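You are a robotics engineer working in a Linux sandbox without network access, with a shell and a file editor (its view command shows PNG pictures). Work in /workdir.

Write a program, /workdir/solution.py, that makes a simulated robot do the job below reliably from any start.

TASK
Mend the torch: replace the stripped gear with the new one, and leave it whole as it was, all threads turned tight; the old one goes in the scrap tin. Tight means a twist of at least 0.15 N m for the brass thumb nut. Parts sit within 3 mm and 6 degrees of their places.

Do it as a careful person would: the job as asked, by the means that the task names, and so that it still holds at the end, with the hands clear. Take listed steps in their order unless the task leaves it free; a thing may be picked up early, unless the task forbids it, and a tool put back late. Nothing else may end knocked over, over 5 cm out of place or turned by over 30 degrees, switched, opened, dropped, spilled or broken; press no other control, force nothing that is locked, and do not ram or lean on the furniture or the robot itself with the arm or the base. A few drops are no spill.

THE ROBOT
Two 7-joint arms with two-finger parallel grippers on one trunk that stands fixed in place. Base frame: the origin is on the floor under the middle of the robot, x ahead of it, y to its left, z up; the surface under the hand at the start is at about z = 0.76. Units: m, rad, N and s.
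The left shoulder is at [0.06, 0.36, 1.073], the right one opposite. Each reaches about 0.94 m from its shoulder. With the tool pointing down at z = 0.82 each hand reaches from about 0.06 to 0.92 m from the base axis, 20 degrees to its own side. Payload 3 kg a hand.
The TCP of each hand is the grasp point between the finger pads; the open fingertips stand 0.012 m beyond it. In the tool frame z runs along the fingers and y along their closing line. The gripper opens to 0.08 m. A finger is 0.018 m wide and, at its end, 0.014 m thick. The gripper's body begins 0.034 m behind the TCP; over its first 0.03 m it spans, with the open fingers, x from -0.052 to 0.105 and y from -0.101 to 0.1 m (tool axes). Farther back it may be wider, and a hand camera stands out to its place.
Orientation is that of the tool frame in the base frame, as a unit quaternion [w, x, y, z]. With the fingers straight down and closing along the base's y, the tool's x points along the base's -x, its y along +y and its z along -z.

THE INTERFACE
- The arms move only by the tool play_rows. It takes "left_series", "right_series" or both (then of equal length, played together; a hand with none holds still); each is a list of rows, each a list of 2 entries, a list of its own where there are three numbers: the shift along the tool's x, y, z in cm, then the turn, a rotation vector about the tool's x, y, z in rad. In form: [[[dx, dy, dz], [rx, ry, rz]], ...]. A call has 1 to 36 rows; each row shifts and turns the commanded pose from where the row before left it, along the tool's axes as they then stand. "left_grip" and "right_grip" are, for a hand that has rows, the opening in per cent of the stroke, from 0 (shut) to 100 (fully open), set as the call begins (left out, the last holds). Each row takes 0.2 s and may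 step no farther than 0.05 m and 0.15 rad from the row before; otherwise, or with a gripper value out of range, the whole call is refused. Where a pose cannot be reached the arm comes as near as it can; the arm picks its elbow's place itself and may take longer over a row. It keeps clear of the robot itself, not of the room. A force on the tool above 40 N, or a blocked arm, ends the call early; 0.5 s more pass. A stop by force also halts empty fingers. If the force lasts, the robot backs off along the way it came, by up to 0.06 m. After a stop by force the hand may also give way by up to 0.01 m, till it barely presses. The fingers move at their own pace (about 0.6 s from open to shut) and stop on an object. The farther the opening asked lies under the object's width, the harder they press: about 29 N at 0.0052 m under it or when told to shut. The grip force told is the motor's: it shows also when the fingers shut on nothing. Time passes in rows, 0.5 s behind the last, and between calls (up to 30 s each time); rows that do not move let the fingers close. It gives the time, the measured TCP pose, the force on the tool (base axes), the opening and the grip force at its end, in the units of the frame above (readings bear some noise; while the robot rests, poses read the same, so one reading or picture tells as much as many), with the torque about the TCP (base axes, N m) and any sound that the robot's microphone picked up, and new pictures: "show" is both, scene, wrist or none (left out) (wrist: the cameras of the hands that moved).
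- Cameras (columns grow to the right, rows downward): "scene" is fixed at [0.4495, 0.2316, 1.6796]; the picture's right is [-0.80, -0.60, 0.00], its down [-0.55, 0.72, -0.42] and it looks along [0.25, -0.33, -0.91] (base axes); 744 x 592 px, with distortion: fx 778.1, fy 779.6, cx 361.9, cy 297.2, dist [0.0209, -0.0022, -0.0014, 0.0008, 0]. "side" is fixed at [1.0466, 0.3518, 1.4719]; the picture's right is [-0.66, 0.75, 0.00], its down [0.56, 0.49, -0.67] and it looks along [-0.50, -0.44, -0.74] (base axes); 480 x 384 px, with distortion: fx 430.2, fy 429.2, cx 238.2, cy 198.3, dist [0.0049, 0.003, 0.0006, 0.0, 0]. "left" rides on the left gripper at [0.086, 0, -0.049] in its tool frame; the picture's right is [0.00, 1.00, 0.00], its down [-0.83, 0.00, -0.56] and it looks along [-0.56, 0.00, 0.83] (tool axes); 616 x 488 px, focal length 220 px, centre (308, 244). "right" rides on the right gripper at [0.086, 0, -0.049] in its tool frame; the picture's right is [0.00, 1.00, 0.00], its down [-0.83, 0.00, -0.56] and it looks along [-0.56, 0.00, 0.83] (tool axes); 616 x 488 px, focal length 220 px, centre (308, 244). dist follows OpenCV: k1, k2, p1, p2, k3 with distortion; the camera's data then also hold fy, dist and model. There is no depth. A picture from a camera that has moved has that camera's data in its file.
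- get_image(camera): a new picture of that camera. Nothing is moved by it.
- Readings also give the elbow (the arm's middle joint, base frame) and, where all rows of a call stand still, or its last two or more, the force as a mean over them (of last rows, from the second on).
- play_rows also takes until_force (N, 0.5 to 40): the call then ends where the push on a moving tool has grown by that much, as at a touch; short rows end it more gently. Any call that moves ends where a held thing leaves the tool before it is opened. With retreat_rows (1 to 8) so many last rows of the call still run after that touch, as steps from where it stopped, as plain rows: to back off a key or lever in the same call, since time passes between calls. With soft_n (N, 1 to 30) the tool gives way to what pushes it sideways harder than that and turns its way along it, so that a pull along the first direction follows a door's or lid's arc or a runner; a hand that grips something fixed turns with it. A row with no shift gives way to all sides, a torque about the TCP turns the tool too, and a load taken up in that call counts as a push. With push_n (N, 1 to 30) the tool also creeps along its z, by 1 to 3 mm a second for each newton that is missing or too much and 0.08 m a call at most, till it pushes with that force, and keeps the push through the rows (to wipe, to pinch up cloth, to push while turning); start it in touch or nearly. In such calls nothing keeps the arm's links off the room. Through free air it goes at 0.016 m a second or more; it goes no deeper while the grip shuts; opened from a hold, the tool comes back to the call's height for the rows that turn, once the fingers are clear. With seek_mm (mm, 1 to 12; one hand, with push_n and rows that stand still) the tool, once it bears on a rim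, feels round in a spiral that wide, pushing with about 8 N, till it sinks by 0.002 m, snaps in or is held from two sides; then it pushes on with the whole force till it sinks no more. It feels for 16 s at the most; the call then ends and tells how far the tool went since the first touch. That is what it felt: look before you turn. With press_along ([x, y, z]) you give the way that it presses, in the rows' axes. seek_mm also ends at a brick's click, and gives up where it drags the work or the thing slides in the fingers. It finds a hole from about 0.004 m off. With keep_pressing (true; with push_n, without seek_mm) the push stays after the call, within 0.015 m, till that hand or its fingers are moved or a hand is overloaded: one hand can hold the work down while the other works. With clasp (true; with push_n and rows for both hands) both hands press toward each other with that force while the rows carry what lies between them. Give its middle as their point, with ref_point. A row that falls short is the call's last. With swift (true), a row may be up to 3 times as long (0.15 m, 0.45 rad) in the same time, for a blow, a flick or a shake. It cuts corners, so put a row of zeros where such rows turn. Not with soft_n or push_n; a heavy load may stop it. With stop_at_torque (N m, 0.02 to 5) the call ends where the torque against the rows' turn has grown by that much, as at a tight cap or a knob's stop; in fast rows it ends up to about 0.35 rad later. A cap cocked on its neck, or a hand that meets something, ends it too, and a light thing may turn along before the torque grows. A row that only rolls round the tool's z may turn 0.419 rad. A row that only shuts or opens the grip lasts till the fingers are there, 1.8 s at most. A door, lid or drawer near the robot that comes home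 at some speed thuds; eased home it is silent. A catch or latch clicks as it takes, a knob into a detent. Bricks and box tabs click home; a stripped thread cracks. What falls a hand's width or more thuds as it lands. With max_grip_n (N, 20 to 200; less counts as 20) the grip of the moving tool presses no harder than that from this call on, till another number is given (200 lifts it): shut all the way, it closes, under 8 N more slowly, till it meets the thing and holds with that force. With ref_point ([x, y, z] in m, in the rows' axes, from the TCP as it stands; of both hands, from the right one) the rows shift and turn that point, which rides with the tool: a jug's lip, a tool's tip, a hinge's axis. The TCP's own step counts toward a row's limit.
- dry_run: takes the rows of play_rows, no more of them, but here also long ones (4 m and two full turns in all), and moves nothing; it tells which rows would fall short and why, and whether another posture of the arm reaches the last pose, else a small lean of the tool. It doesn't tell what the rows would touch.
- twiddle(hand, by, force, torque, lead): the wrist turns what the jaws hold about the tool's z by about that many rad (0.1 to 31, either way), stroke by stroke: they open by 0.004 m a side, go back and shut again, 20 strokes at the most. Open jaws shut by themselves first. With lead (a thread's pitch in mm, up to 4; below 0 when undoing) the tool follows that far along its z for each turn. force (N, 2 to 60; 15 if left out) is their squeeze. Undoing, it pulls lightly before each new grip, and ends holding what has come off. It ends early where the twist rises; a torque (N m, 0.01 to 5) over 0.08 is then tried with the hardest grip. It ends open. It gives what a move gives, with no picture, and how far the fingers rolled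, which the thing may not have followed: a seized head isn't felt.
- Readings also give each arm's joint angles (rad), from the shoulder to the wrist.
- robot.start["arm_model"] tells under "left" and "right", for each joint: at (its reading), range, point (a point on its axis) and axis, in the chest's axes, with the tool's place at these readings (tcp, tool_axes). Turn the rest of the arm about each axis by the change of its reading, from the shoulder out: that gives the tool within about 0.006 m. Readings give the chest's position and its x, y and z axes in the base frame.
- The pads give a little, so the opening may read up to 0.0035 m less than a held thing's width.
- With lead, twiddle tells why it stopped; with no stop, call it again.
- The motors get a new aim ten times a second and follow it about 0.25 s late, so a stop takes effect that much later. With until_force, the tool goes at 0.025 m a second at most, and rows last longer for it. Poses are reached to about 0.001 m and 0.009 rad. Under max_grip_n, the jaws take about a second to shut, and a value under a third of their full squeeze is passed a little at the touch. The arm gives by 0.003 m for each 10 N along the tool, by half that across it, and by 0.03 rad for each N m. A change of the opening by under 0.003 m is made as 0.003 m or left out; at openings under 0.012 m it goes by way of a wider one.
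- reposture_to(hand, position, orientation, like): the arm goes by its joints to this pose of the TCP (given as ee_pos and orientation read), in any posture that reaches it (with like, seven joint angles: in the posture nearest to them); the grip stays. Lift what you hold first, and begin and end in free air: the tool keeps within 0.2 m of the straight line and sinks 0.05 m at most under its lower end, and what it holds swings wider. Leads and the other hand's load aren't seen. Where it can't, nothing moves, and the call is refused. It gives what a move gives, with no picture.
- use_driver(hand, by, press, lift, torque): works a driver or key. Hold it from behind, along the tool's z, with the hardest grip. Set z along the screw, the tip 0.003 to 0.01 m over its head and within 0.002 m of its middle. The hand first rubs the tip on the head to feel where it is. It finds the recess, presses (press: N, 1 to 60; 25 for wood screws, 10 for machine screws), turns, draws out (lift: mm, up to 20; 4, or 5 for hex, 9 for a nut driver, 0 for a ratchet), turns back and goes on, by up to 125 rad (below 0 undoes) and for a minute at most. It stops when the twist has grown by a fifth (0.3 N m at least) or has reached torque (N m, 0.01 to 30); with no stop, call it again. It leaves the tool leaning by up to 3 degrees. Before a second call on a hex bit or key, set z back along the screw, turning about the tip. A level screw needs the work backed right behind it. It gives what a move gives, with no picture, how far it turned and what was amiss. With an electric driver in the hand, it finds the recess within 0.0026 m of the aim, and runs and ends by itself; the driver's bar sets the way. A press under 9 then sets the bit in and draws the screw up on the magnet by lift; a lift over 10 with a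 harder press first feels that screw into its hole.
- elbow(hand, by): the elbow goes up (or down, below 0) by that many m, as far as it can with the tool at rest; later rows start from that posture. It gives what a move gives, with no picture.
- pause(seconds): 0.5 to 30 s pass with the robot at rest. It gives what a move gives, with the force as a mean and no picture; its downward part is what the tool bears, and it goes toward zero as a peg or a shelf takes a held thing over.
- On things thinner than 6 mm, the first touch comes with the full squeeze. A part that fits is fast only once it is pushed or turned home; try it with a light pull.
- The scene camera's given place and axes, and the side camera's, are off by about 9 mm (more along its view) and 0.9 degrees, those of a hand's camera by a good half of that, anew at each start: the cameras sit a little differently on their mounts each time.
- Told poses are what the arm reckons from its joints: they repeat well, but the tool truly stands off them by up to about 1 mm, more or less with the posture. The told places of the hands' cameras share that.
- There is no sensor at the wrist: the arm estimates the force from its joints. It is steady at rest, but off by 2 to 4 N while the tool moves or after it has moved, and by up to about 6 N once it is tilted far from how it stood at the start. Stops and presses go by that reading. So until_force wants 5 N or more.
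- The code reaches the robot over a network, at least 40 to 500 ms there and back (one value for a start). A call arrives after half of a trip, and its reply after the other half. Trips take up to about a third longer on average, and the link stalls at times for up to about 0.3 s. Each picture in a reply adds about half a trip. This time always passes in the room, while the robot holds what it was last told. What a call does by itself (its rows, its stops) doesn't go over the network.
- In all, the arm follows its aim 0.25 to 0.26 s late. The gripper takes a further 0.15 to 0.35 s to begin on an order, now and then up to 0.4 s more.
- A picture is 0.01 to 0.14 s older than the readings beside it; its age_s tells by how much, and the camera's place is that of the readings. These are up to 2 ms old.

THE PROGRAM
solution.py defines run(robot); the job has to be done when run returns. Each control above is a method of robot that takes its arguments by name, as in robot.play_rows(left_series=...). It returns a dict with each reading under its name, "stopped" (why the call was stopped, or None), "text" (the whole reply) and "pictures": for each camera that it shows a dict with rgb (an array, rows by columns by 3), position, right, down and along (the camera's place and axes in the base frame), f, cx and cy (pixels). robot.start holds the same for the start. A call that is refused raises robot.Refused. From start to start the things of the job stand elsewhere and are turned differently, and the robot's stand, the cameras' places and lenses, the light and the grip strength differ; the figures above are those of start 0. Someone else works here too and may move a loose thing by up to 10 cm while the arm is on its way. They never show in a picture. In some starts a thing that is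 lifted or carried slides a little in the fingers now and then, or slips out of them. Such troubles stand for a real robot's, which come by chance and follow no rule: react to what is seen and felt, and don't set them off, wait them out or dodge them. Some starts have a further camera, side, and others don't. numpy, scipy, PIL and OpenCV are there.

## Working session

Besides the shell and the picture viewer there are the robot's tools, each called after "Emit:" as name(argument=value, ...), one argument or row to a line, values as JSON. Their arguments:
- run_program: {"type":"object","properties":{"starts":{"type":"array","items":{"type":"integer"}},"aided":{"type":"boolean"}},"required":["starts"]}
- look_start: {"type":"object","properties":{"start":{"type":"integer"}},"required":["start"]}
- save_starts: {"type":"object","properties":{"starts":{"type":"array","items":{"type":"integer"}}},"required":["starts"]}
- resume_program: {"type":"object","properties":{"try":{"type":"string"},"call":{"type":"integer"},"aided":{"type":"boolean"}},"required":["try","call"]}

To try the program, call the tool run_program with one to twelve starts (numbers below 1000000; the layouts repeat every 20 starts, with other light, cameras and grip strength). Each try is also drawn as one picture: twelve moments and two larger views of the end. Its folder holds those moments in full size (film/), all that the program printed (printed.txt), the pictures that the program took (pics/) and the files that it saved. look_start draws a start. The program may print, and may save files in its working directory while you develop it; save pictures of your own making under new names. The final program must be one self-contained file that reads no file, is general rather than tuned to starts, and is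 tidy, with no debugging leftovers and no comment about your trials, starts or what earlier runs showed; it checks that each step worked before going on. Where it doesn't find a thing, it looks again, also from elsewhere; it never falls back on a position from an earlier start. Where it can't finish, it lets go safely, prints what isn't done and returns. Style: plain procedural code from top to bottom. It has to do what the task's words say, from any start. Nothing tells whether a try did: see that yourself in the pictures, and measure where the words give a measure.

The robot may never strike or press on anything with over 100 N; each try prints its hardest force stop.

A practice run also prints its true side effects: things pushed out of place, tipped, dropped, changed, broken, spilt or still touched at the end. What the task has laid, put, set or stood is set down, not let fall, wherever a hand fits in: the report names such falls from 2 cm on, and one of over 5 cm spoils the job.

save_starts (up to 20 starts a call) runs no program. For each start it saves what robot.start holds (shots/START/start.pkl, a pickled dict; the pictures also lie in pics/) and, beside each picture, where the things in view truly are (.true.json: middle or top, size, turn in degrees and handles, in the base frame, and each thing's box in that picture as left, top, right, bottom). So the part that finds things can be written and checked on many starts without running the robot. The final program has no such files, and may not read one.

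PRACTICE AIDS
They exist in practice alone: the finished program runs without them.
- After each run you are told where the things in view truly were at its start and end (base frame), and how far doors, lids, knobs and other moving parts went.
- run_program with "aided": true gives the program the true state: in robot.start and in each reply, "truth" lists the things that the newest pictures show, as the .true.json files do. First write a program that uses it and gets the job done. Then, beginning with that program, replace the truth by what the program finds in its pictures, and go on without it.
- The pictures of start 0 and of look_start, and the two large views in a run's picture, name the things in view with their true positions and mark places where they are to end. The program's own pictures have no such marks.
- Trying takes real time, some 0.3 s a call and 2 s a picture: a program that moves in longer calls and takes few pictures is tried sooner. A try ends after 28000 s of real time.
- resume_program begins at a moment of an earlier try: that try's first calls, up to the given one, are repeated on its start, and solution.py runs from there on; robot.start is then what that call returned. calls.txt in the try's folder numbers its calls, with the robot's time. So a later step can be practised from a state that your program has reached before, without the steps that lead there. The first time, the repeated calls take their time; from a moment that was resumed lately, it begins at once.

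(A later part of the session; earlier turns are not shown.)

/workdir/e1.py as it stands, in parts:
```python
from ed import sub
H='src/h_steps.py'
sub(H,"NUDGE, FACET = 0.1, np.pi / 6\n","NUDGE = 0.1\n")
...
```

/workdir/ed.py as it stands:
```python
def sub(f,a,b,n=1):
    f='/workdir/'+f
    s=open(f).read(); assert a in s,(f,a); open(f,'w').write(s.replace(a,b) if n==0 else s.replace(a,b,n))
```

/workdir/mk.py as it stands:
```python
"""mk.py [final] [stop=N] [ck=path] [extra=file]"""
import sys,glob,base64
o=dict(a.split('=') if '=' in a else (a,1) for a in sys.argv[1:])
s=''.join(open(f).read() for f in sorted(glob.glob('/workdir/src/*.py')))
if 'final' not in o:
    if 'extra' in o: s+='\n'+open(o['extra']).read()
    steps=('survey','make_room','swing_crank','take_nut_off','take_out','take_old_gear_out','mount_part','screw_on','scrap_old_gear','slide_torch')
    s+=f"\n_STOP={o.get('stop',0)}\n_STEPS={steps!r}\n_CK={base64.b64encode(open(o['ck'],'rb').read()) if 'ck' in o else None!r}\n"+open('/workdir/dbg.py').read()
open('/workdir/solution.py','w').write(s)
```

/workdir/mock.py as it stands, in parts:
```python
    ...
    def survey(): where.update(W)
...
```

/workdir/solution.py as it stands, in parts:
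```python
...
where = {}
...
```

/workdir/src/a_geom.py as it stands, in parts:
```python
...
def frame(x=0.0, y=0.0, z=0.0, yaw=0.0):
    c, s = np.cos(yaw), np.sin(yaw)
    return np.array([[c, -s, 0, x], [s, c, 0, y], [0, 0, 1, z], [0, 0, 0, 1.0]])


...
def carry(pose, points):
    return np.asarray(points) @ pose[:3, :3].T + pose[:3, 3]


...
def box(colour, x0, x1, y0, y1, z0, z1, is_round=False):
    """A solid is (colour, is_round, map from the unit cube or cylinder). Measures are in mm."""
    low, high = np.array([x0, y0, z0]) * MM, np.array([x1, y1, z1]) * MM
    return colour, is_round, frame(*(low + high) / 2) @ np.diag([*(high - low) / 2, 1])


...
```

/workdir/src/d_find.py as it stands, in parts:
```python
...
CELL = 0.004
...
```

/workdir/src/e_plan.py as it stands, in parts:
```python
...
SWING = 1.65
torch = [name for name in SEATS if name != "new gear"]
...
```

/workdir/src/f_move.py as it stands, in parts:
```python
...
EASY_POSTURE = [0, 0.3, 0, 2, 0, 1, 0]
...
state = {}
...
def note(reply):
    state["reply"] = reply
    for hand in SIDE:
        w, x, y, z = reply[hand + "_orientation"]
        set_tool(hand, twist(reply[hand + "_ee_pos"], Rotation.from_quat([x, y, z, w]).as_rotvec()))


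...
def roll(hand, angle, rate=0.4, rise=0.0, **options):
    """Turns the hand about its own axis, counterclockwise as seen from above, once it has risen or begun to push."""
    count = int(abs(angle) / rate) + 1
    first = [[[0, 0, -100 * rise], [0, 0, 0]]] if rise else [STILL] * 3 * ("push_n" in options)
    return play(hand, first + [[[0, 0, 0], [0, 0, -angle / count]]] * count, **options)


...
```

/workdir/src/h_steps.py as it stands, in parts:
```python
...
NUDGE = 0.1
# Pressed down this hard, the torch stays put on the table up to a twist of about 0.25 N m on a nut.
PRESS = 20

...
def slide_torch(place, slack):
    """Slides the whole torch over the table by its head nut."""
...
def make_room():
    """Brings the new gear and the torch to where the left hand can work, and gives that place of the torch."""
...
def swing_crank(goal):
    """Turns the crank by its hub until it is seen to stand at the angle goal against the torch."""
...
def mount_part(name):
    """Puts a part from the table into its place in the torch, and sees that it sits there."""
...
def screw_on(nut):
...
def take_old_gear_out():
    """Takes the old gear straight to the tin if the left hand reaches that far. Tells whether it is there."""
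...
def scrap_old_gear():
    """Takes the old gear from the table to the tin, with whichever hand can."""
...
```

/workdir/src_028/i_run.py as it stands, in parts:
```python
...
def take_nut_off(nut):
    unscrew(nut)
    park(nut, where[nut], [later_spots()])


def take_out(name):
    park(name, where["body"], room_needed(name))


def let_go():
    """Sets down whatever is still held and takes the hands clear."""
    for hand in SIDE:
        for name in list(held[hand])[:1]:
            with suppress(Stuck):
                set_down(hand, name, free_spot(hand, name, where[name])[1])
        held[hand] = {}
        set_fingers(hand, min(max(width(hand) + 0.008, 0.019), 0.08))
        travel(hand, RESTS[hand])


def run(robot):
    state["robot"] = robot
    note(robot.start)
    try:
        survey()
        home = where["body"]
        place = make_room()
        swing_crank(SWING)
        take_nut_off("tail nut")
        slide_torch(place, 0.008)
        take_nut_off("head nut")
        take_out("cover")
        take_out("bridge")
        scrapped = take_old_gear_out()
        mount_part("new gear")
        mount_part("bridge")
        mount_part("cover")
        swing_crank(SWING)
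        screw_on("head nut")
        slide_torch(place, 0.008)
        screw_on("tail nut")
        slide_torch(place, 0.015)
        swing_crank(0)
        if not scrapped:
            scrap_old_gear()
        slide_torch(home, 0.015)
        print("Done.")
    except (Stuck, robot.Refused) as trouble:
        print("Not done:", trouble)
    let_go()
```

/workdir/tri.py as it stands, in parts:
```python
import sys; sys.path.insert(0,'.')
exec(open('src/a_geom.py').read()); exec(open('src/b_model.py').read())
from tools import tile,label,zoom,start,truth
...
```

```bash
cd /workdir; cat t13.py
```

```text
import sys,re,glob
for d in sorted(glob.glob(sys.argv[1])):
    L=open(d+'/log.txt').read().split('\n'); out=[]
    i=0; last=None
    while i<len(L):
        m=re.search(r'> drags_torch (\w+) nut (-?\d) (\d+)',L[i])
        if m:
            j=i+1; zs=[];ns=[];bs=[]
            while j<len(L) and '< drags_torch' not in L[j]:
                a=re.search(r"push_n': \d+\} \(([\d.]+) (-?[\d.]+) ([\d.]+) y",L[j])
                if a: zs.append(float(a[3]))
                b=re.search(r'nuts (\[.*\]) body (\S+)',L[j])
                if b: ns.append([n for n in eval(b[1]) if n[1]>800]); bs.append(float(b[2]))
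                j+=1
            if ns:
                a=[n[0 if m[1]=='head' else -1][0] if n else None for n in ns]
                if last!=m[1] or m[3]=='90': out.append('\n   '+m[1]); last=m[1]
                out.append(f"{'P' if zs else ''}{'+' if m[2]=='1' else '-'}{a[-1:] if m[3]=='90' else a}{'!' if 'True' in L[j] else ''}"+(f"z{zs[-1]-800:.0f}" if zs else ''))
            i=j
        i+=1
    print(d[5:],' '.join(out).replace(', ',','))
```

```bash
cd /workdir && awk '/> tighten tail/,/< tighten/' runs/038_start75/log.txt | grep -v "fit@" | cut -c1-140 | tail -48
```

```text
      #594 [1277] l n=1   (758.0 50.1 829.8 y56.6) F=[-1.6, -0.6, 0.3] Tz=-0.05 w=0.0232 g=31.8  
      #596 [1280] l n=1   (758.0 50.1 829.8 y51.0) F=[-0.6, -0.6, 0.5] Tz=-0.15 w=0.0232 g=31.9  
      #598 [1283] l n=1   (758.0 50.1 829.8 y45.2) F=[-1.3, -2.4, -1.6] Tz=-0.06 w=0.0232 g=32.1  
      #600 [1286] l n=1   (758.0 50.1 829.8 y39.5) F=[0.1, 0.2, -1.4] Tz=-0.03 w=0.0232 g=31.5  
      #602 [1288] l n=1   (757.9 50.2 829.8 y33.8) F=[-0.9, -0.3, 1.6] Tz=-0.07 w=0.0232 g=31.8  
      #604 [1291] l n=1   (757.9 50.2 829.7 y28.1) F=[-1.0, -1.0, -0.2] Tz=-0.02 w=0.0232 g=32.1  
      #606 [1294] l n=1   (757.9 50.2 829.7 y22.3) F=[0.7, -0.3, -1.0] Tz=-0.12 w=0.0232 g=31.0  
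      #608 [1297] l n=1   (757.9 50.3 829.7 y16.7) F=[0.3, -1.0, 2.0] Tz=-0.08 w=0.0232 g=31.6  
      #610 [1300] l n=1   (757.9 50.3 829.7 y10.6) F=[-0.1, -2.0, 1.6] Tz=-0.04 w=0.0232 g=31.9  
      #612 [1303] l n=1   (757.9 50.4 829.7 y4.9) F=[-0.6, 0.1, -0.1] Tz=-0.06 w=0.0232 g=31.8  
      #614 [1306] l n=1   (757.9 50.4 829.6 y-0.8) F=[-0.6, 0.1, 1.0] Tz=-0.01 w=0.0232 g=31.8  
      #616 [1308] l n=1   (757.8 50.5 829.6 y-6.2) F=[-1.1, -1.6, 0.7] Tz=0.03 w=0.0232 g=31.7  
      #618 [1311] l n=1   (757.8 50.5 829.6 y-11.9) F=[0.5, -1.2, 1.0] Tz=-0.05 w=0.0232 g=31.7  
      #620 [1314] l n=1   (757.8 50.5 829.6 y-17.7) F=[-0.9, -0.4, 0.3] Tz=-0.03 w=0.0232 g=31.8  
      #622 [1317] l n=1   (757.6 50.7 829.5 y-23.7) F=[0.1, -0.5, -0.5] Tz=-0.05 w=0.0232 g=31.8  
      #624 [1320] l n=1   (757.6 50.7 829.5 y-29.4) F=[1.4, -1.5, 0.3] Tz=-0.07 w=0.0232 g=31.2  
      #626 [1323] l n=1   (757.6 50.7 829.4 y-34.9) F=[0.4, 0.2, 1.4] Tz=-0.09 w=0.0232 g=32.3  
      #628 [1326] l n=1   (757.6 50.8 829.4 y-41.0) F=[-1.0, -0.4, -1.2] Tz=-0.02 w=0.0232 g=31.6  
      #630 [1328] l n=1   (757.6 50.8 829.4 y-46.4) F=[-0.6, -0.5, -0.3] Tz=-0.08 w=0.0232 g=31.7  
      #632 [1331] l n=1   (757.6 50.8 829.4 y-52.3) F=[-0.3, -2.5, 0.5] Tz=0.08 w=0.0232 g=32.0  
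      #634 [1334] l n=1   (757.4 50.8 829.4 y-57.8) F=[0.1, 0.4, -0.7] Tz=0.12 w=0.0232 g=31.1  
      #636 [1337] l n=1   (757.3 50.9 829.4 y-63.2) F=[-2.1, -2.3, 1.1] Tz=0.13 w=0.0232 g=31.7  
      #638 [1340] l n=1   (758.4 51.1 829.3 y-69.3) F=[-1.9, -0.7, 1.2] Tz=0.02 w=0.0232 g=31.9  
    < drags_torch True 171s
    > drags_torch tail nut -1 8
      #640 [1343] l n=4  {'push_n': 20} (759.5 49.8 826.3 y-74.6) F=[-4.0, 0.2, 16.0] Tz=0.21 w=0.0235 g=32.8  
      #642 [1347] l n=4  {'push_n': 20} (759.5 49.5 825.4 y-80.2) F=[-4.0, 0.4, 17.1] Tz=0.37 w=0.0235 g=31.8  
      #644 [1350] l n=4  {'push_n': 20} (760.2 47.6 825.4 y-86.1) F=[-2.7, -1.4, 20.8] Tz=0.19 w=0.0235 g=32.4  
    < drags_torch True 28s
    #646 [1355] l n=1 0.032  (759.9 47.6 825.4 y-86.0) F=[-0.4, -0.1, -0.3] Tz=0.0 w=0.0325 g=0.2  
    #647 [1357] l n=8   (758.1 51.0 835.4 y61.5) F=[-2.0, -1.5, 0.7] Tz=-0.03 w=0.0325 g=0.1  
    #649 [1360] l n=2   (760.6 48.5 827.8 y61.3) F=[-1.1, 0.4, 1.1] Tz=-0.11 w=0.0325 g=0.1  
    #650 [1362] l n=1 0 {'max_grip_n': 36} (760.7 48.5 828.1 y61.3) F=[-0.4, 0.4, 1.2] Tz=-0.18 w=0.0232 g=32.0  
    > drags_torch tail nut -1 8
      #651 [1364] l n=4  {'push_n': 20} (761.3 48.3 825.7 y56.3) F=[-4.4, -0.8, 16.4] Tz=0.03 w=0.0235 g=34.1  
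      #653 [1367] l n=4  {'push_n': 20} (762.2 47.1 825.3 y50.6) F=[-2.9, -3.4, 16.4] Tz=-0.02 w=0.0235 g=34.6  
    < drags_torch True 16s
    #655 [1372] l n=1 0.032  (761.8 47.2 825.3 y50.4) F=[-1.3, -1.2, 0.7] Tz=-0.23 w=0.0316 g=0.1  
    #656 [1375] l n=12   (759.8 48.3 837.8 y157.9) F=[-0.4, -1.7, 0.8] Tz=-0.05 w=0.0316 g=0.1 q=[ 0.   1.1  0.7  1.1 -0.7  1.1 -2.8]  
    #658 [1378] l n=2   (761.1 46.3 828.4 y158.3) F=[-0.5, -1.7, -1.0] Tz=-0.06 w=0.0316 g=0.0  
    #659 [1380] l n=1 0 {'max_grip_n': 36} (761.2 46.5 828.6 y158.3) F=[-0.4, -1.9, -0.8] Tz=0.05 w=0.0235 g=30.3  
    > drags_torch tail nut 1 5
      #660 [1381] l n=1   (761.2 46.5 828.6 y163.8) F=[0.7, -0.1, 0.0] Tz=-0.23 w=0.0232 g=29.0  
      #662 [1384] l n=1   (761.4 46.8 828.6 y169.9) F=[-0.4, 0.0, -0.2] Tz=-0.11 w=0.0232 g=28.6  
    < drags_torch True 14s
    #664 [1387] l n=1 0.032  (761.3 46.7 828.6 y169.9) F=[-0.2, -0.8, -0.3] Tz=-0.1 w=0.0322 g=0.0  
    #665 [1390] l n=5   (760.6 46.7 878.5 y169.9) F=[0.1, -2.3, 0.2] Tz=-0.07 w=0.0322 g=0.1  
  < tighten True 414s
```

```bash
cd /workdir && python3 mk.py final && awk 'length>120{print FILENAME":"FNR": "length": "$0}' src/*.py; python3 -m pyflakes solution.py 2>&1 | head; python3 -m pycodestyle --max-line-length=120 solution.py 2>&1 | head; python3 - <<'EOF'
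import ast,re
s=open('/workdir/solution.py').read(); t=ast.parse(s)
names=[n.name for n in t.body if isinstance(n,(ast.FunctionDef,ast.ClassDef))]
for n in t.body:
    if isinstance(n,ast.Assign):
        for x in ast.walk(n.targets[0]):
            if isinstance(x,ast.Name): names.append(x.id)
print([n for n in names if len(re.findall(r'\b'+n+r'\b',s))<2], len(s.split('\n')))
print([n for n in set(names) if names.count(n)>1])
EOF
head -12 solution.py
```

```text
src/b_model.py:51: 125:     "tin": [box("shade", -41, 41, -24.5, 24.5, 2.5, 4), *[box("tin", x - 1, x + 1, -24.5, 24.5, 2.5, 21) for x in (-41, 41)],
src/b_model.py:52: 125:             box("shade", -32, 32, -33.5, 33.5, 2.5, 4), *[box("tin", -32, 32, y - 1, y + 1, 2.5, 21) for y in (-33.5, 33.5)],
src/d_find.py:148: 121:         inner, outer = (np.roll(tint, np.int32(np.round(way * (width / 2 / CELL + off))), (0, 1)) for off in (-0.7, 1.2))
src/e_plan.py:154: 123:     return max((frame(*shift) @ where["body"] @ frame(yaw=turn) for shift in shifts for turn in (-0.2, 0, 0.2)), key=merit)
src/e_plan.py:168: 123:     spots = [carry(where["table"], [x, y, 0]) for x in np.arange(0.03, 0.28, 0.015) for y in np.arange(-0.03, -0.9, -0.02)]
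src/f_move.py:100: 123:     note(state["robot"].reposture_to(hand=hand, position=list(target[:3, 3]), orientation=[w, x, y, z], like=EASY_POSTURE))
python3.13: No module named pyflakes
python3.13: No module named pycodestyle
[] 1492
[]
from contextlib import suppress
from itertools import product

import cv2
import numpy as np
from scipy.spatial.transform import Rotation

MM = 0.001
TABLE = 0.76
inv = np.linalg.inv
```

```bash
cd /workdir && python3 - <<'EOF'
from ed import sub
sub('src/a_geom.py','from contextlib import suppress\n','''"""Replaces the stripped gear of the torch.

Every thing is modelled as a few boxes and cylinders, whose edges are fitted to the pictures of the hands' cameras.
The left hand works at the torch; the right hand helps where the left one does not reach.
"""
from contextlib import suppress
''')
sub('src/b_model.py','''    "tin": [box("shade", -41, 41, -24.5, 24.5, 2.5, 4), *[box("tin", x - 1, x + 1, -24.5, 24.5, 2.5, 21) for x in (-41, 41)],
            box("shade", -32, 32, -33.5, 33.5, 2.5, 4), *[box("tin", -32, 32, y - 1, y + 1, 2.5, 21) for y in (-33.5, 33.5)],
''','''    "tin": [box("shade", -41, 41, -24.5, 24.5, 2.5, 4), box("shade", -32, 32, -33.5, 33.5, 2.5, 4),
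            *[box("tin", x - 1, x + 1, -24.5, 24.5, 2.5, 21) for x in (-41, 41)],
            *[box("tin", -32, 32, y - 1, y + 1, 2.5, 21) for y in (-33.5, 33.5)],
''')
sub('src/d_find.py','''        inner, outer = (np.roll(tint, np.int32(np.round(way * (width / 2 / CELL + off))), (0, 1)) for off in (-0.7, 1.2))
''','''        inner, outer = (np.roll(tint, np.int32(np.round(way * (width / 2 / CELL + off))), (0, 1))
                        for off in (-0.7, 1.2))
''')
sub('src/e_plan.py','''    return max((frame(*shift) @ where["body"] @ frame(yaw=turn) for shift in shifts for turn in (-0.2, 0, 0.2)), key=merit)
''','''    places = [frame(*shift) @ where["body"] @ frame(yaw=turn) for shift in shifts for turn in (-0.2, 0, 0.2)]
    return max(places, key=merit)
''')
sub('src/e_plan.py','''    spots = [carry(where["table"], [x, y, 0]) for x in np.arange(0.03, 0.28, 0.015) for y in np.arange(-0.03, -0.9, -0.02)]
''','''    spots = carry(where["table"], list(product(np.arange(0.03, 0.28, 0.015), np.arange(-0.03, -0.9, -0.02), [0])))
''')
sub('src/f_move.py','''    note(state["robot"].reposture_to(hand=hand, position=list(target[:3, 3]), orientation=[w, x, y, z], like=EASY_POSTURE))
''','''    note(state["robot"].reposture_to(hand=hand, position=list(target[:3, 3]), orientation=[w, x, y, z],
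                                     like=EASY_POSTURE))
''')
sub('src/h_steps.py','''# Pressed down this hard, the torch stays put on the table up to a twist of about 0.25 N m on a nut.
''','''# Pressed down with this many newtons, the torch stays put on the table until a nut bears well over 0.15 N m.
''')
sub('src/i_run.py','''            with suppress(Stuck):''','''            with suppress(Stuck, state["robot"].Refused):''')
s=open('src/i_run.py').read(); i=s.index('def run(robot):')
s=s[:i]+'''def run(robot):
    state["robot"] = robot
    note(robot.start)
    to_do = ["open the torch", "change the gear", "close the torch", "scrap the old gear", "put the torch back"]
    try:
        survey()
        home = where["body"]
        place = make_room()

        swing_crank(SWING)
        take_nut_off("tail nut")
        slide_torch(place, 0.008)
        take_nut_off("head nut")
        take_out("cover")
        take_out("bridge")
        to_do.remove("open the torch")

        if take_old_gear_out():
            to_do.remove("scrap the old gear")
        mount_part("new gear")
        to_do.remove("change the gear")

        mount_part("bridge")
        mount_part("cover")
        swing_crank(SWING)
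        screw_on("head nut")
        slide_torch(place, 0.008)
        screw_on("tail nut")
        slide_torch(place, 0.015)
        swing_crank(0)
        to_do.remove("close the torch")

        if "scrap the old gear" in to_do:
            scrap_old_gear()
            to_do.remove("scrap the old gear")
        slide_torch(home, 0.015)
        print("Done.")
    except (Stuck, robot.Refused) as trouble:
        print(f"Stopped: {trouble}. Not done: {', '.join(to_do)}.")
    let_go()
'''
open('src/i_run.py','w').write(s)
EOF
rm -rf src_038; cp -r src src_038; OMP_NUM_THREADS=1 python3 mock.py 2 | cut -c1-200; python3 mk.py && python3 -c "import ast;ast.parse(open('solution.py').read())"
```

```text
2 shift[0. 0.]-0deg 37 4.6 l:tail nut(0.594,-0.020,60)9 4.6 l:head nut(0.610,0.440,60)10 l:cover(0.640,0.360,-120)10 l:bridge(0.624,0.020,-120)10 TIN l 20 Done. 
     gap 4 leaflet grasp:left:new gear; reach 38 set_down:left:tail nut; calls 320 looks 107 rows 2018 top 0.092 11s
```

Emit:
run_program(
  starts=[83,84,85,86,87,88,89,90,93,96,97,99],
)

```text
start 83: the program ran to its end; ended at 1248 s after 698 calls; force stops 0; side effects: none; picture: runs/039_start83/film.png
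truly, at the start (base frame, m): torch body middle [0.641, 0.174, 0.792], turned -102.0 degrees; new gear middle [0.686, 0.003, 0.769], turned -155.0 degrees; torch cover middle [0.635, 0.148, 0.798], turned -102.0 degrees; brass thumb nut middle [0.647, 0.206, 0.818], turned -102.0 degrees; brass thumb nut middle [0.619, 0.07, 0.818], turned -102.0 degrees; torch crank middle [0.627, 0.107, 0.842], turned -102.0 degrees; scrap top [0.684, -0.121, 0.764], turned -79.0 degrees; scrap tin middle [0.684, -0.121, 0.771], turned -79.0 degrees; leaflet middle [0.816, 0.108, 0.905], turned -88.0 degrees; pepper mill middle [0.97, -0.1, 0.85], turned 90.0 degrees; sugar bowl lid middle [0.98, -0.3, 0.836], turned 90.0 degrees
truly, at the end (base frame, m): torch body middle [0.641, 0.175, 0.792], turned -102.0 degrees; new gear middle [0.637, 0.158, 0.781], turned 102.0 degrees; torch cover middle [0.635, 0.148, 0.798], turned -102.0 degrees; brass thumb nut middle [0.648, 0.206, 0.818], turned 5.0 degrees; brass thumb nut middle [0.618, 0.071, 0.818], turned -141.0 degrees; torch crank middle [0.626, 0.108, 0.842], turned -103.0 degrees; stripped gear middle [0.68, -0.117, 0.773], turned -6.0 degrees; scrap top [0.684, -0.121, 0.764], turned -79.0 degrees
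truly, parts that move: dial turns from 0 (shut) to 355 (open) degrees: 0 at the start, 0 to 0 on the way, 0 at the end
Done.

start 84: the program ran to its end; ended at 1179 s after 668 calls; force stops 0; side effects: none; picture: runs/039_start84/film.png
truly, at the start (base frame, m): torch body middle [0.672, 0.082, 0.792], turned -93.0 degrees; new gear middle [0.669, -0.134, 0.769], turned -86.0 degrees; torch cover middle [0.671, 0.055, 0.798], turned -93.0 degrees; brass thumb nut middle [0.674, 0.114, 0.818], turned -93.0 degrees; brass thumb nut middle [0.667, -0.025, 0.818], turned -93.0 degrees; torch crank middle [0.669, 0.013, 0.842], turned -93.0 degrees; scrap top [0.679, -0.258, 0.764], turned -159.0 degrees; scrap tin middle [0.679, -0.258, 0.771], turned -159.0 degrees; leaflet middle [0.81, 0.053, 0.905], turned -90.0 degrees; dial middle [0.87, 0.32, 0.808], turned to 0.0 degrees (shut 0.0, open 355.0); kitchen timer middle [0.87, 0.32, 0.777], turned -110.0 degrees; pepper mill middle [0.97, -0.25, 0.85], turned 90.0 degrees
truly, at the end (base frame, m): torch body middle [0.674, 0.082, 0.792], turned -90.0 degrees; new gear middle [0.674, 0.064, 0.781], turned -114.0 degrees; big black gear middle [0.674, 0.029, 0.808], turned -90.0 degrees; torch cover middle [0.674, 0.056, 0.798], turned -90.0 degrees; brass thumb nut middle [0.675, 0.115, 0.818], turned -146.0 degrees; brass thumb nut middle [0.674, -0.024, 0.818], turned 144.0 degrees; torch crank middle [0.674, 0.013, 0.842], turned -90.0 degrees; stripped gear middle [0.673, -0.26, 0.773], turned -91.0 degrees; scrap top [0.679, -0.258, 0.764], turned -159.0 degrees; scrap tin middle [0.679, -0.258, 0.771], turned -159.0 degrees
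truly, parts that move: dial turns from 0 (shut) to 355 (open) degrees: 0 at the start, 0 to 0 on the way, 0 at the end; table spoon drawer slides from 0 (shut) to 160 (open) mm: 0 at the start, 0 to 0 on the way, 0 at the end
Done.

start 85: the program ran to its end; ended at 1275 s after 659 calls; force stops 0; side effects: none; picture: runs/039_start85/film.png
truly, at the start (base frame, m): torch body middle [0.653, 0.167, 0.792], turned -69.0 degrees; new gear middle [0.594, -0.044, 0.769], turned -79.0 degrees; torch cover middle [0.662, 0.142, 0.798], turned -69.0 degrees; brass thumb nut middle [0.641, 0.197, 0.818], turned -69.0 degrees; brass thumb nut middle [0.691, 0.068, 0.818], turned -69.0 degrees; torch crank middle [0.678, 0.103, 0.842], turned -69.0 degrees; scrap top [0.728, -0.044, 0.764], turned -128.0 degrees; scrap tin middle [0.728, -0.044, 0.771], turned -128.0 degrees; leaflet middle [0.819, 0.24, 0.905], turned -90.0 degrees; pepper mill middle [0.97, -0.05, 0.85], turned 90.0 degrees; sugar bowl lid middle [0.98, -0.25, 0.836], turned 90.0 degrees; sugar bowl middle [0.98, -0.25, 0.792], turned 90.0 degrees
truly, at the end (base frame, m): torch body middle [0.653, 0.168, 0.792], turned -67.0 degrees; torch cover middle [0.664, 0.143, 0.798], turned -67.0 degrees; brass thumb nut middle [0.64, 0.198, 0.818], turned 138.0 degrees; brass thumb nut middle [0.694, 0.07, 0.818], turned -112.0 degrees; torch crank middle [0.68, 0.105, 0.842], turned -67.0 degrees; stripped gear middle [0.724, -0.04, 0.773], turned 60.0 degrees; scrap top [0.728, -0.044, 0.764], turned -128.0 degrees; leaflet middle [0.819, 0.24, 0.905], turned -90.0 degrees
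truly, parts that move: dial turns from 0 (shut) to 355 (open) degrees: 0 at the start, 0 to 0 on the way, 0 at the end
Done.

start 86: the program ran to its end; ended at 1177 s after 653 calls; force stops 0; side effects: none; picture: runs/039_start86/film.png
truly, at the start (base frame, m): torch body middle [0.703, 0.248, 0.792], turned -103.0 degrees; new gear middle [0.657, -0.023, 0.769], turned 133.0 degrees; torch cover middle [0.697, 0.222, 0.798], turned -103.0 degrees; brass thumb nut middle [0.711, 0.28, 0.818], turned -103.0 degrees; brass thumb nut middle [0.679, 0.144, 0.818], turned -103.0 degrees; torch crank middle [0.688, 0.181, 0.842], turned -103.0 degrees; scrap top [0.656, -0.154, 0.764], turned -121.0 degrees; scrap tin middle [0.656, -0.154, 0.771], turned -121.0 degrees
truly, at the end (base frame, m): torch body middle [0.703, 0.249, 0.792], turned -103.0 degrees; new gear middle [0.699, 0.232, 0.781], turned 120.0 degrees; torch cover middle [0.696, 0.223, 0.798], turned -104.0 degrees; brass thumb nut middle [0.71, 0.281, 0.818], turned 102.0 degrees; brass thumb nut middle [0.678, 0.145, 0.818], turned 123.0 degrees; torch crank middle [0.686, 0.182, 0.842], turned -104.0 degrees; stripped gear middle [0.653, -0.151, 0.773], turned -47.0 degrees; scrap top [0.656, -0.154, 0.764], turned -121.0 degrees; scrap tin middle [0.656, -0.154, 0.771], turned -121.0 degrees
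truly, parts that move: dial turns from 0 (shut) to 355 (open) degrees: 0 at the start, 0 to 0 on the way, 0 at the end
Done.

start 87: the program ran to its end; ended at 1321 s after 688 calls; force stops 0; side effects: none; picture: runs/039_start87/film.png
truly, at the start (base frame, m): torch body middle [0.66, 0.315, 0.792], turned -107.0 degrees; new gear middle [0.623, -0.073, 0.769], turned 69.0 degrees; torch cover middle [0.652, 0.29, 0.798], turned -107.0 degrees; brass thumb nut middle [0.669, 0.346, 0.818], turned -107.0 degrees; brass thumb nut middle [0.628, 0.214, 0.818], turned -107.0 degrees; torch crank middle [0.639, 0.25, 0.842], turned -107.0 degrees; scrap top [0.636, 0.107, 0.764], turned 85.0 degrees; scrap tin middle [0.636, 0.107, 0.771], turned 85.0 degrees
truly, at the end (base frame, m): torch body middle [0.658, 0.318, 0.792], turned -109.0 degrees; new gear middle [0.652, 0.301, 0.781], turned 6.0 degrees; torch cover middle [0.65, 0.292, 0.798], turned -109.0 degrees; brass thumb nut middle [0.669, 0.349, 0.818], turned 89.0 degrees; brass thumb nut middle [0.624, 0.217, 0.818], turned 111.0 degrees; torch crank middle [0.636, 0.252, 0.842], turned -109.0 degrees; stripped gear middle [0.632, 0.109, 0.773], turned -60.0 degrees; scrap top [0.636, 0.107, 0.764], turned 85.0 degrees
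truly, parts that move: dial turns from 0 (shut) to 355 (open) degrees: 0 at the start, 0 to 0 on the way, 0 at the end
Done.

start 88: the program ran to its end; ended at 1205 s after 657 calls; force stops 0; side effects: none; picture: runs/039_start88/film.png
truly, at the start (base frame, m): torch body middle [0.711, 0.318, 0.792], turned -87.0 degrees; new gear middle [0.671, 0.011, 0.769], turned -133.0 degrees; torch cover middle [0.713, 0.291, 0.798], turned -87.0 degrees; brass thumb nut middle [0.71, 0.35, 0.818], turned -87.0 degrees; brass thumb nut middle [0.717, 0.212, 0.818], turned -87.0 degrees; torch crank middle [0.715, 0.249, 0.842], turned -87.0 degrees; scrap top [0.746, -0.09, 0.764], turned 101.0 degrees
truly, at the end (base frame, m): torch body middle [0.703, 0.319, 0.792], turned -87.0 degrees; new gear middle [0.704, 0.302, 0.781], turned 70.0 degrees; torch cover middle [0.704, 0.292, 0.798], turned -86.0 degrees; brass thumb nut middle [0.701, 0.351, 0.818], turned -39.0 degrees; brass thumb nut middle [0.71, 0.212, 0.818], turned -124.0 degrees; torch crank middle [0.707, 0.25, 0.842], turned -87.0 degrees; stripped gear middle [0.743, -0.092, 0.773], turned -45.0 degrees; scrap top [0.746, -0.09, 0.764], turned 101.0 degrees
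truly, parts that move: dial turns from 0 (shut) to 355 (open) degrees: 0 at the start, 0 to 0 on the way, 0 at the end
Done.

start 89: the program ran to its end; ended at 535 s after 252 calls; force stops 0; side effects: none; picture: runs/039_start89/film.png
truly, at the start (base frame, m): torch body middle [0.771, 0.154, 0.792], turned -96.0 degrees; new gear middle [0.68, 0.056, 0.769], turned 138.0 degrees; torch cover middle [0.768, 0.127, 0.798], turned -96.0 degrees; brass thumb nut middle [0.775, 0.186, 0.818], turned -96.0 degrees; brass thumb nut middle [0.76, 0.048, 0.818], turned -96.0 degrees; torch crank middle [0.764, 0.085, 0.842], turned -96.0 degrees; scrap top [0.792, -0.049, 0.764], turned -104.0 degrees; scrap tin middle [0.792, -0.049, 0.771], turned -104.0 degrees; leaflet middle [0.927, 0.177, 0.905], turned -90.0 degrees
truly, at the end (base frame, m): torch body middle [0.757, 0.159, 0.792], turned -91.0 degrees; small white gear middle [0.757, 0.17, 0.781], turned -92.0 degrees; new gear middle [0.693, -0.062, 0.769], turned 140.0 degrees; blue gear bridge middle [0.679, 0.138, 0.767], turned 180.0 degrees; torch cover middle [0.754, 0.338, 0.786], turned 180.0 degrees; brass thumb nut middle [0.74, 0.419, 0.767], turned 152.0 degrees; brass thumb nut middle [0.679, -0.101, 0.767], turned 124.0 degrees; torch crank middle [0.729, 0.322, 0.826], turned -84.0 degrees; stripped gear middle [0.715, -0.062, 0.778], turned -136.0 degrees; scrap top [0.792, -0.049, 0.764], turned -104.0 degrees
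truly, parts that move: dial turns from 0 (shut) to 355 (open) degrees: 0 at the start, 0 to 0 on the way, 0 at the end
Stopped: something is in the way of the old gear. Not done: change the gear, close the torch, scrap the old gear, put the torch back.

start 90: the program ran to its end; ended at 1186 s after 709 calls; force stops 0; side effects: none; picture: runs/039_start90/film.png
truly, at the start (base frame, m): torch body middle [0.643, 0.251, 0.792], turned -53.0 degrees; new gear middle [0.696, 0.083, 0.769], turned 149.0 degrees; torch cover middle [0.659, 0.23, 0.798], turned -53.0 degrees; brass thumb nut middle [0.624, 0.277, 0.818], turned -53.0 degrees; brass thumb nut middle [0.707, 0.166, 0.818], turned -53.0 degrees; torch crank middle [0.684, 0.196, 0.842], turned -53.0 degrees; scrap top [0.646, -0.179, 0.764], turned 0.0 degrees; scrap tin middle [0.646, -0.179, 0.771], turned 0.0 degrees; leaflet middle [0.841, 0.115, 0.905], turned -92.0 degrees; pepper mill middle [0.97, -0.15, 0.85], turned 90.0 degrees; salt shaker middle [0.99, -0.07, 0.804], turned 90.0 degrees; marmalade jar middle [0.98, 0.05, 0.822], turned -90.0 degrees; sugar bowl lid middle [0.98, -0.35, 0.836], turned 90.0 degrees
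truly, at the end (base frame, m): torch body middle [0.643, 0.25, 0.792], turned -55.0 degrees; new gear middle [0.653, 0.236, 0.781], turned 122.0 degrees; torch cover middle [0.658, 0.228, 0.798], turned -55.0 degrees; brass thumb nut middle [0.624, 0.277, 0.818], turned -126.0 degrees; brass thumb nut middle [0.704, 0.163, 0.818], turned -157.0 degrees; torch crank middle [0.682, 0.194, 0.842], turned -55.0 degrees; stripped gear middle [0.642, -0.177, 0.773], turned -40.0 degrees; scrap top [0.646, -0.179, 0.764], turned 0.0 degrees; scrap tin middle [0.646, -0.179, 0.771], turned 0.0 degrees
truly, parts that move: dial turns from 0 (shut) to 355 (open) degrees: 0 at the start, 0 to 0 on the way, 0 at the end
Done.

start 93: the program ran to its end; ended at 1099 s after 658 calls; force stops 0; side effects: none; picture: runs/039_start93/film.png
truly, at the start (base frame, m): torch body middle [0.636, 0.167, 0.792], turned -105.0 degrees; new gear middle [0.69, -0.068, 0.769], turned -95.0 degrees; torch cover middle [0.628, 0.141, 0.798], turned -105.0 degrees; brass thumb nut middle [0.644, 0.198, 0.818], turned -105.0 degrees; brass thumb nut middle [0.607, 0.064, 0.818], turned -105.0 degrees; torch crank middle [0.617, 0.1, 0.842], turned -105.0 degrees; scrap top [0.619, -0.167, 0.764], turned 101.0 degrees; scrap tin middle [0.619, -0.167, 0.771], turned 101.0 degrees; pepper mill middle [0.97, -0.15, 0.85], turned 90.0 degrees; leaflet middle [0.835, 0.141, 0.905], turned -93.0 degrees; sugar bowl lid middle [0.98, -0.35, 0.836], turned 90.0 degrees; salt shaker middle [0.99, -0.07, 0.804], turned 90.0 degrees; sugar bowl middle [0.98, -0.35, 0.792], turned 90.0 degrees
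truly, at the end (base frame, m): torch body middle [0.637, 0.167, 0.792], turned -104.0 degrees; new gear middle [0.633, 0.15, 0.781], turned 144.0 degrees; torch cover middle [0.631, 0.14, 0.798], turned -104.0 degrees; brass thumb nut middle [0.645, 0.198, 0.818], turned -142.0 degrees; brass thumb nut middle [0.611, 0.063, 0.818], turned 116.0 degrees; torch crank middle [0.621, 0.1, 0.842], turned -104.0 degrees; stripped gear middle [0.616, -0.163, 0.773], turned -42.0 degrees; scrap top [0.619, -0.167, 0.764], turned 101.0 degrees; scrap tin middle [0.619, -0.167, 0.771], turned 101.0 degrees
truly, parts that move: dial turns from 0 (shut) to 355 (open) degrees: 0 at the start, 0 to 0 on the way, 0 at the end; table spoon drawer slides from 0 (shut) to 160 (open) mm: 0 at the start, 0 to 0 on the way, 0 at the end
Done.

start 96: the program ran to its end; ended at 1223 s after 728 calls; force stops 0; side effects: none; picture: runs/039_start96/film.png
truly, at the start (base frame, m): torch body middle [0.782, 0.15, 0.792], turned -103.0 degrees; new gear middle [0.793, -0.051, 0.769], turned 42.0 degrees; torch cover middle [0.776, 0.124, 0.798], turned -103.0 degrees; brass thumb nut middle [0.789, 0.182, 0.818], turned -103.0 degrees; brass thumb nut middle [0.758, 0.046, 0.818], turned -103.0 degrees; torch crank middle [0.766, 0.083, 0.842], turned -103.0 degrees; scrap top [0.809, -0.158, 0.764], turned -171.0 degrees; scrap tin middle [0.809, -0.158, 0.771], turned -171.0 degrees
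truly, at the end (base frame, m): torch body middle [0.782, 0.151, 0.792], turned -103.0 degrees; new gear middle [0.778, 0.134, 0.781], turned -32.0 degrees; torch cover middle [0.776, 0.124, 0.798], turned -103.0 degrees; brass thumb nut middle [0.789, 0.182, 0.818], turned -131.0 degrees; brass thumb nut middle [0.757, 0.047, 0.818], turned 115.0 degrees; torch crank middle [0.766, 0.083, 0.842], turned -103.0 degrees; stripped gear middle [0.804, -0.158, 0.773], turned -87.0 degrees; scrap top [0.809, -0.158, 0.764], turned -171.0 degrees
truly, parts that move: dial turns from 0 (shut) to 355 (open) degrees: 0 at the start, 0 to 0 on the way, 0 at the end
Done.

start 97: the program ran to its end; ended at 553 s after 270 calls; force stops 0; side effects: none; picture: runs/039_start97/film.png
truly, at the start (base frame, m): torch body middle [0.601, 0.15, 0.792], turned -87.0 degrees; new gear middle [0.75, -0.086, 0.769], turned -98.0 degrees; torch cover middle [0.602, 0.123, 0.798], turned -87.0 degrees; brass thumb nut middle [0.599, 0.182, 0.818], turned -87.0 degrees; brass thumb nut middle [0.607, 0.044, 0.818], turned -87.0 degrees; torch crank middle [0.605, 0.081, 0.842], turned -87.0 degrees; scrap top [0.733, -0.188, 0.764], turned -105.0 degrees; leaflet middle [0.739, 0.21, 0.905], turned -92.0 degrees; scrap tin middle [0.733, -0.188, 0.771], turned -105.0 degrees; dial middle [0.87, 0.42, 0.808], turned to 0.0 degrees (shut 0.0, open 355.0); kitchen timer middle [0.87, 0.42, 0.777], turned -110.0 degrees
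truly, at the end (base frame, m): torch body middle [0.579, 0.154, 0.792], turned -68.0 degrees; new gear middle [0.638, -0.072, 0.769], turned -98.0 degrees; big black gear middle [0.58, 0.049, 0.819], turned 5.0 degrees; blue gear bridge middle [0.581, 0.151, 0.798], turned -67.0 degrees; torch cover middle [0.57, 0.075, 0.801], turned -46.0 degrees; brass thumb nut middle [0.61, 0.408, 0.767], turned 83.0 degrees; brass thumb nut middle [0.58, -0.091, 0.767], turned -106.0 degrees; torch crank middle [0.576, 0.038, 0.855], turned 5.0 degrees; stripped gear middle [0.586, 0.138, 0.781], turned -67.0 degrees; scrap top [0.733, -0.188, 0.764], turned -105.0 degrees; leaflet middle [0.739, 0.21, 0.905], turned -92.0 degrees
truly, parts that move: dial turns from 0 (shut) to 355 (open) degrees: 0 at the start, 0 to 0 on the way, 0 at the end
Stopped: the cover is nowhere to be seen. Not done: open the torch, change the gear, close the torch, scrap the old gear, put the torch back.

start 99: the program ran to its end; ended at 1153 s after 671 calls; force stops 0; side effects: none; picture: runs/039_start99/film.png
truly, at the start (base frame, m): torch body middle [0.807, 0.296, 0.792], turned -96.0 degrees; new gear middle [0.769, -0.047, 0.769], turned 42.0 degrees; torch cover middle [0.804, 0.269, 0.798], turned -96.0 degrees; brass thumb nut middle [0.811, 0.328, 0.818], turned -96.0 degrees; brass thumb nut middle [0.796, 0.19, 0.818], turned -96.0 degrees; torch crank middle [0.8, 0.227, 0.842], turned -96.0 degrees; scrap top [0.811, 0.09, 0.764], turned 111.0 degrees; scrap tin middle [0.811, 0.09, 0.771], turned 111.0 degrees
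truly, at the end (base frame, m): torch body middle [0.808, 0.296, 0.792], turned -96.0 degrees; new gear middle [0.806, 0.279, 0.781], turned -11.0 degrees; torch cover middle [0.805, 0.269, 0.798], turned -97.0 degrees; brass thumb nut middle [0.811, 0.328, 0.818], turned -108.0 degrees; brass thumb nut middle [0.796, 0.19, 0.818], turned -55.0 degrees; torch crank middle [0.8, 0.227, 0.842], turned -96.0 degrees; stripped gear middle [0.807, 0.091, 0.773], turned -30.0 degrees; scrap top [0.811, 0.09, 0.764], turned 111.0 degrees
truly, parts that move: dial turns from 0 (shut) to 355 (open) degrees: 0 at the start, 0 to 0 on the way, 0 at the end
Done.
```

```bash
cd /workdir; grep "^ck" runs/039_start89/log.txt | tail -2; grep -v EXTRA runs/039_start89/log.txt | tail -48 | cut -c1-160
```

```text
ck7 take_out cover call 221 t=468 real=633
ck8 take_out bridge call 233 t=494 real=656
      #229 [487] l n=16   (678.8 139.0 812.1 y-179.5) F=[0.5, 0.6, -0.6] Tz=-0.05 w=0.0107 g=36.0 q=[ 0.1  0.7  0.3  1.8 -0.3  0.7 -2.6]  
      look@230 held bridge  w=0.0107
      fit@230 bridge q=0.92 (678.6 139.3 790.1 y-179.9) d=[ 0.1 -0.  -0.   2.7  1.1  2.8] 
      #231 [490] l n=9  {'until_force': 7} (679.0 138.6 782.2 y180.0) F=[-1.8, -1.1, 4.8] Tz=-0.11 w=0.0107 g=36.1  
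      #232 [492] l n=1 0.019  (679.1 138.5 782.2 y180.0) F=[-1.2, -1.4, -0.1] Tz=-0.13 w=0.0187 g=0.1  
      #233 [494] l n=5   (678.4 139.0 829.0 y180.0) F=[0.1, 0.0, -1.6] Tz=-0.28 w=0.0187 g=0.0  
    < set_down True 10s
< take_out None 22s
ck8 take_out bridge call 233 t=494 real=656
> take_old_gear_out
  > pick old gear
    > grasp left old gear
      #234 [498] l n=14 0.024  (756.8 142.0 844.4 y-91.3) F=[-0.4, 0.0, -0.7] Tz=-0.17 w=0.0238 g=0.1 q=[ 0.3  0.8  0.1  1.4 -0.   0.9 -1.3]  
      > find left old gear
        fit@235 body q=0.85 (756.5 132.7 760.0 y-91.3) d=[ 0.2 -0.1  0.  -1.5 -2.2  0.1] 
        fit@235 body q=0.85 (756.5 132.7 760.0 y-91.3) d=[ 0.2 -0.1  0.  -1.6 -2.2  0. ] 
      < find True 1s
      #236 [500] l n=3   (757.1 142.3 824.9 y-91.5) F=[-0.2, 0.4, 0.7] Tz=0.0 w=0.0238 g=0.0  
      #237 [502] l n=8  {'until_force': 7} (756.5 142.1 793.0 y-91.5) F=[-1.4, 0.4, 0.7] Tz=-0.13 w=0.0238 g=0.0  
      #238 [505] l n=1 0 {'max_grip_n': 20} (756.6 142.1 793.1 y-91.5) F=[-1.6, 0.1, 1.2] Tz=-0.12 w=0.0118 g=15.3  
    < grasp True 8s
    > lift left old gear
      #239 [508] l n=12   (756.6 142.3 852.9 y-91.3) F=[-0.3, -1.5, -2.8] Tz=-0.38 w=0.0118 g=21.8 q=[ 0.3  0.8  0.   1.4 -0.   0.9 -1.3]  
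      look@240 held old gear  w=0.0118
      fit@240 old gear q=0.30 (756.0 142.6 827.6 y-91.2) d=[-0.  -0.  -4.   0.1 -2.3 -0. ] 
    < lift True 4s
  > park old gear (795.1 -50.2 759.9 y75.3) [arr, arr, arr, arr, arr]
    > pick old gear
    > free_spot left old gear (795.1 -50.2 759.9 y75.3)
    < free_spot [0.0088, (708.2 -60.9 760.0 y-150.0)] 0s
    > set_down left old gear (708.2 -60.9 760.0 y-150.0)
      #241 [514] l n=16   (709.5 -61.7 811.1 y-150.2) F=[-2.8, -0.3, 0.3] Tz=-0.02 w=0.0118 g=20.9 q=[ 0.4  1.1  0.2  1.1 -0.2  1.  -1.9]  
      look@242 held old gear  w=0.0118
      fit@242 old gear q=0.51 (709.3 -61.3 790.3 y-150.0) d=[ 0.  -0.1  0.3  0.1  1.5  0. ] 
      #243 [517] l n=9  {'until_force': 7} (708.9 -61.8 797.6 y-150.2) F=[0.1, 0.1, 0.4] Tz=-0.06 w=0.0118 g=20.8 STOP: stopped in row 7 (left hand): the force 
      #244 [518] l n=5  {'until_force': 7} (708.9 -61.3 797.5 y-150.2) F=[-0.1, 0.3, -0.7] Tz=-0.15 w=0.0118 g=21.4 STOP: stopped in row 3 (left hand): the forc
> free_spot left old gear (709.1 -61.4 776.4 y-150.1)
< free_spot [0.0088, (708.2 -60.9 760.0 y-150.0)] 0s
> set_down left old gear (708.2 -60.9 760.0 y-150.0)
  #245 [520] l n=4   (708.1 -61.0 811.4 y-150.2) F=[-0.1, 1.5, -1.5] Tz=-0.21 w=0.0118 g=21.1  
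  look@246 held old gear  w=0.0118
  fit@246 old gear q=0.67 (708.2 -60.9 790.4 y-150.0) d=[ 0.  -0.   0.2  0.  -0.2  0. ] 
  #247 [523] l n=9  {'until_force': 7} (708.2 -61.0 797.8 y-150.2) F=[-1.4, -0.6, 0.8] Tz=-0.14 w=0.0118 g=21.2 STOP: stopped in row 6 (left hand): the force on
  #248 [524] l n=5  {'until_force': 7} (708.6 -61.2 797.9 y-149.7) F=[-1.5, -0.8, -0.6] Tz=-0.09 w=0.0118 g=21.1 STOP: stopped in row 3 (left hand): the force o
#249 [526] l n=1 0.019799999999999998  (707.8 -61.5 798.2 y-149.7) F=[-2.0, -0.5, 0.8] Tz=-0.03 w=0.0198 g=0.1  
#250 [532] l n=30   (450.7 450.5 1029.1 y-0.1) F=[-0.7, 0.0, -0.2] Tz=-0.12 w=0.0198 g=0.1 q=[-0.2 -0.4 -0.1  2.6 -0.   0.9 -0.2]  
#251 [534] r n=1 0.038  (450.3 -450.1 1030.4 y-0.0) F=[-0.1, 0.7, 0.1] Tz=0.01 w=0.038 g=0.1  
#252 [535] r n=4   (450.3 -450.1 1030.4 y-0.0) F=[0.0, 0.6, 0.1] Tz=0.01 w=0.038 g=0.1  
```

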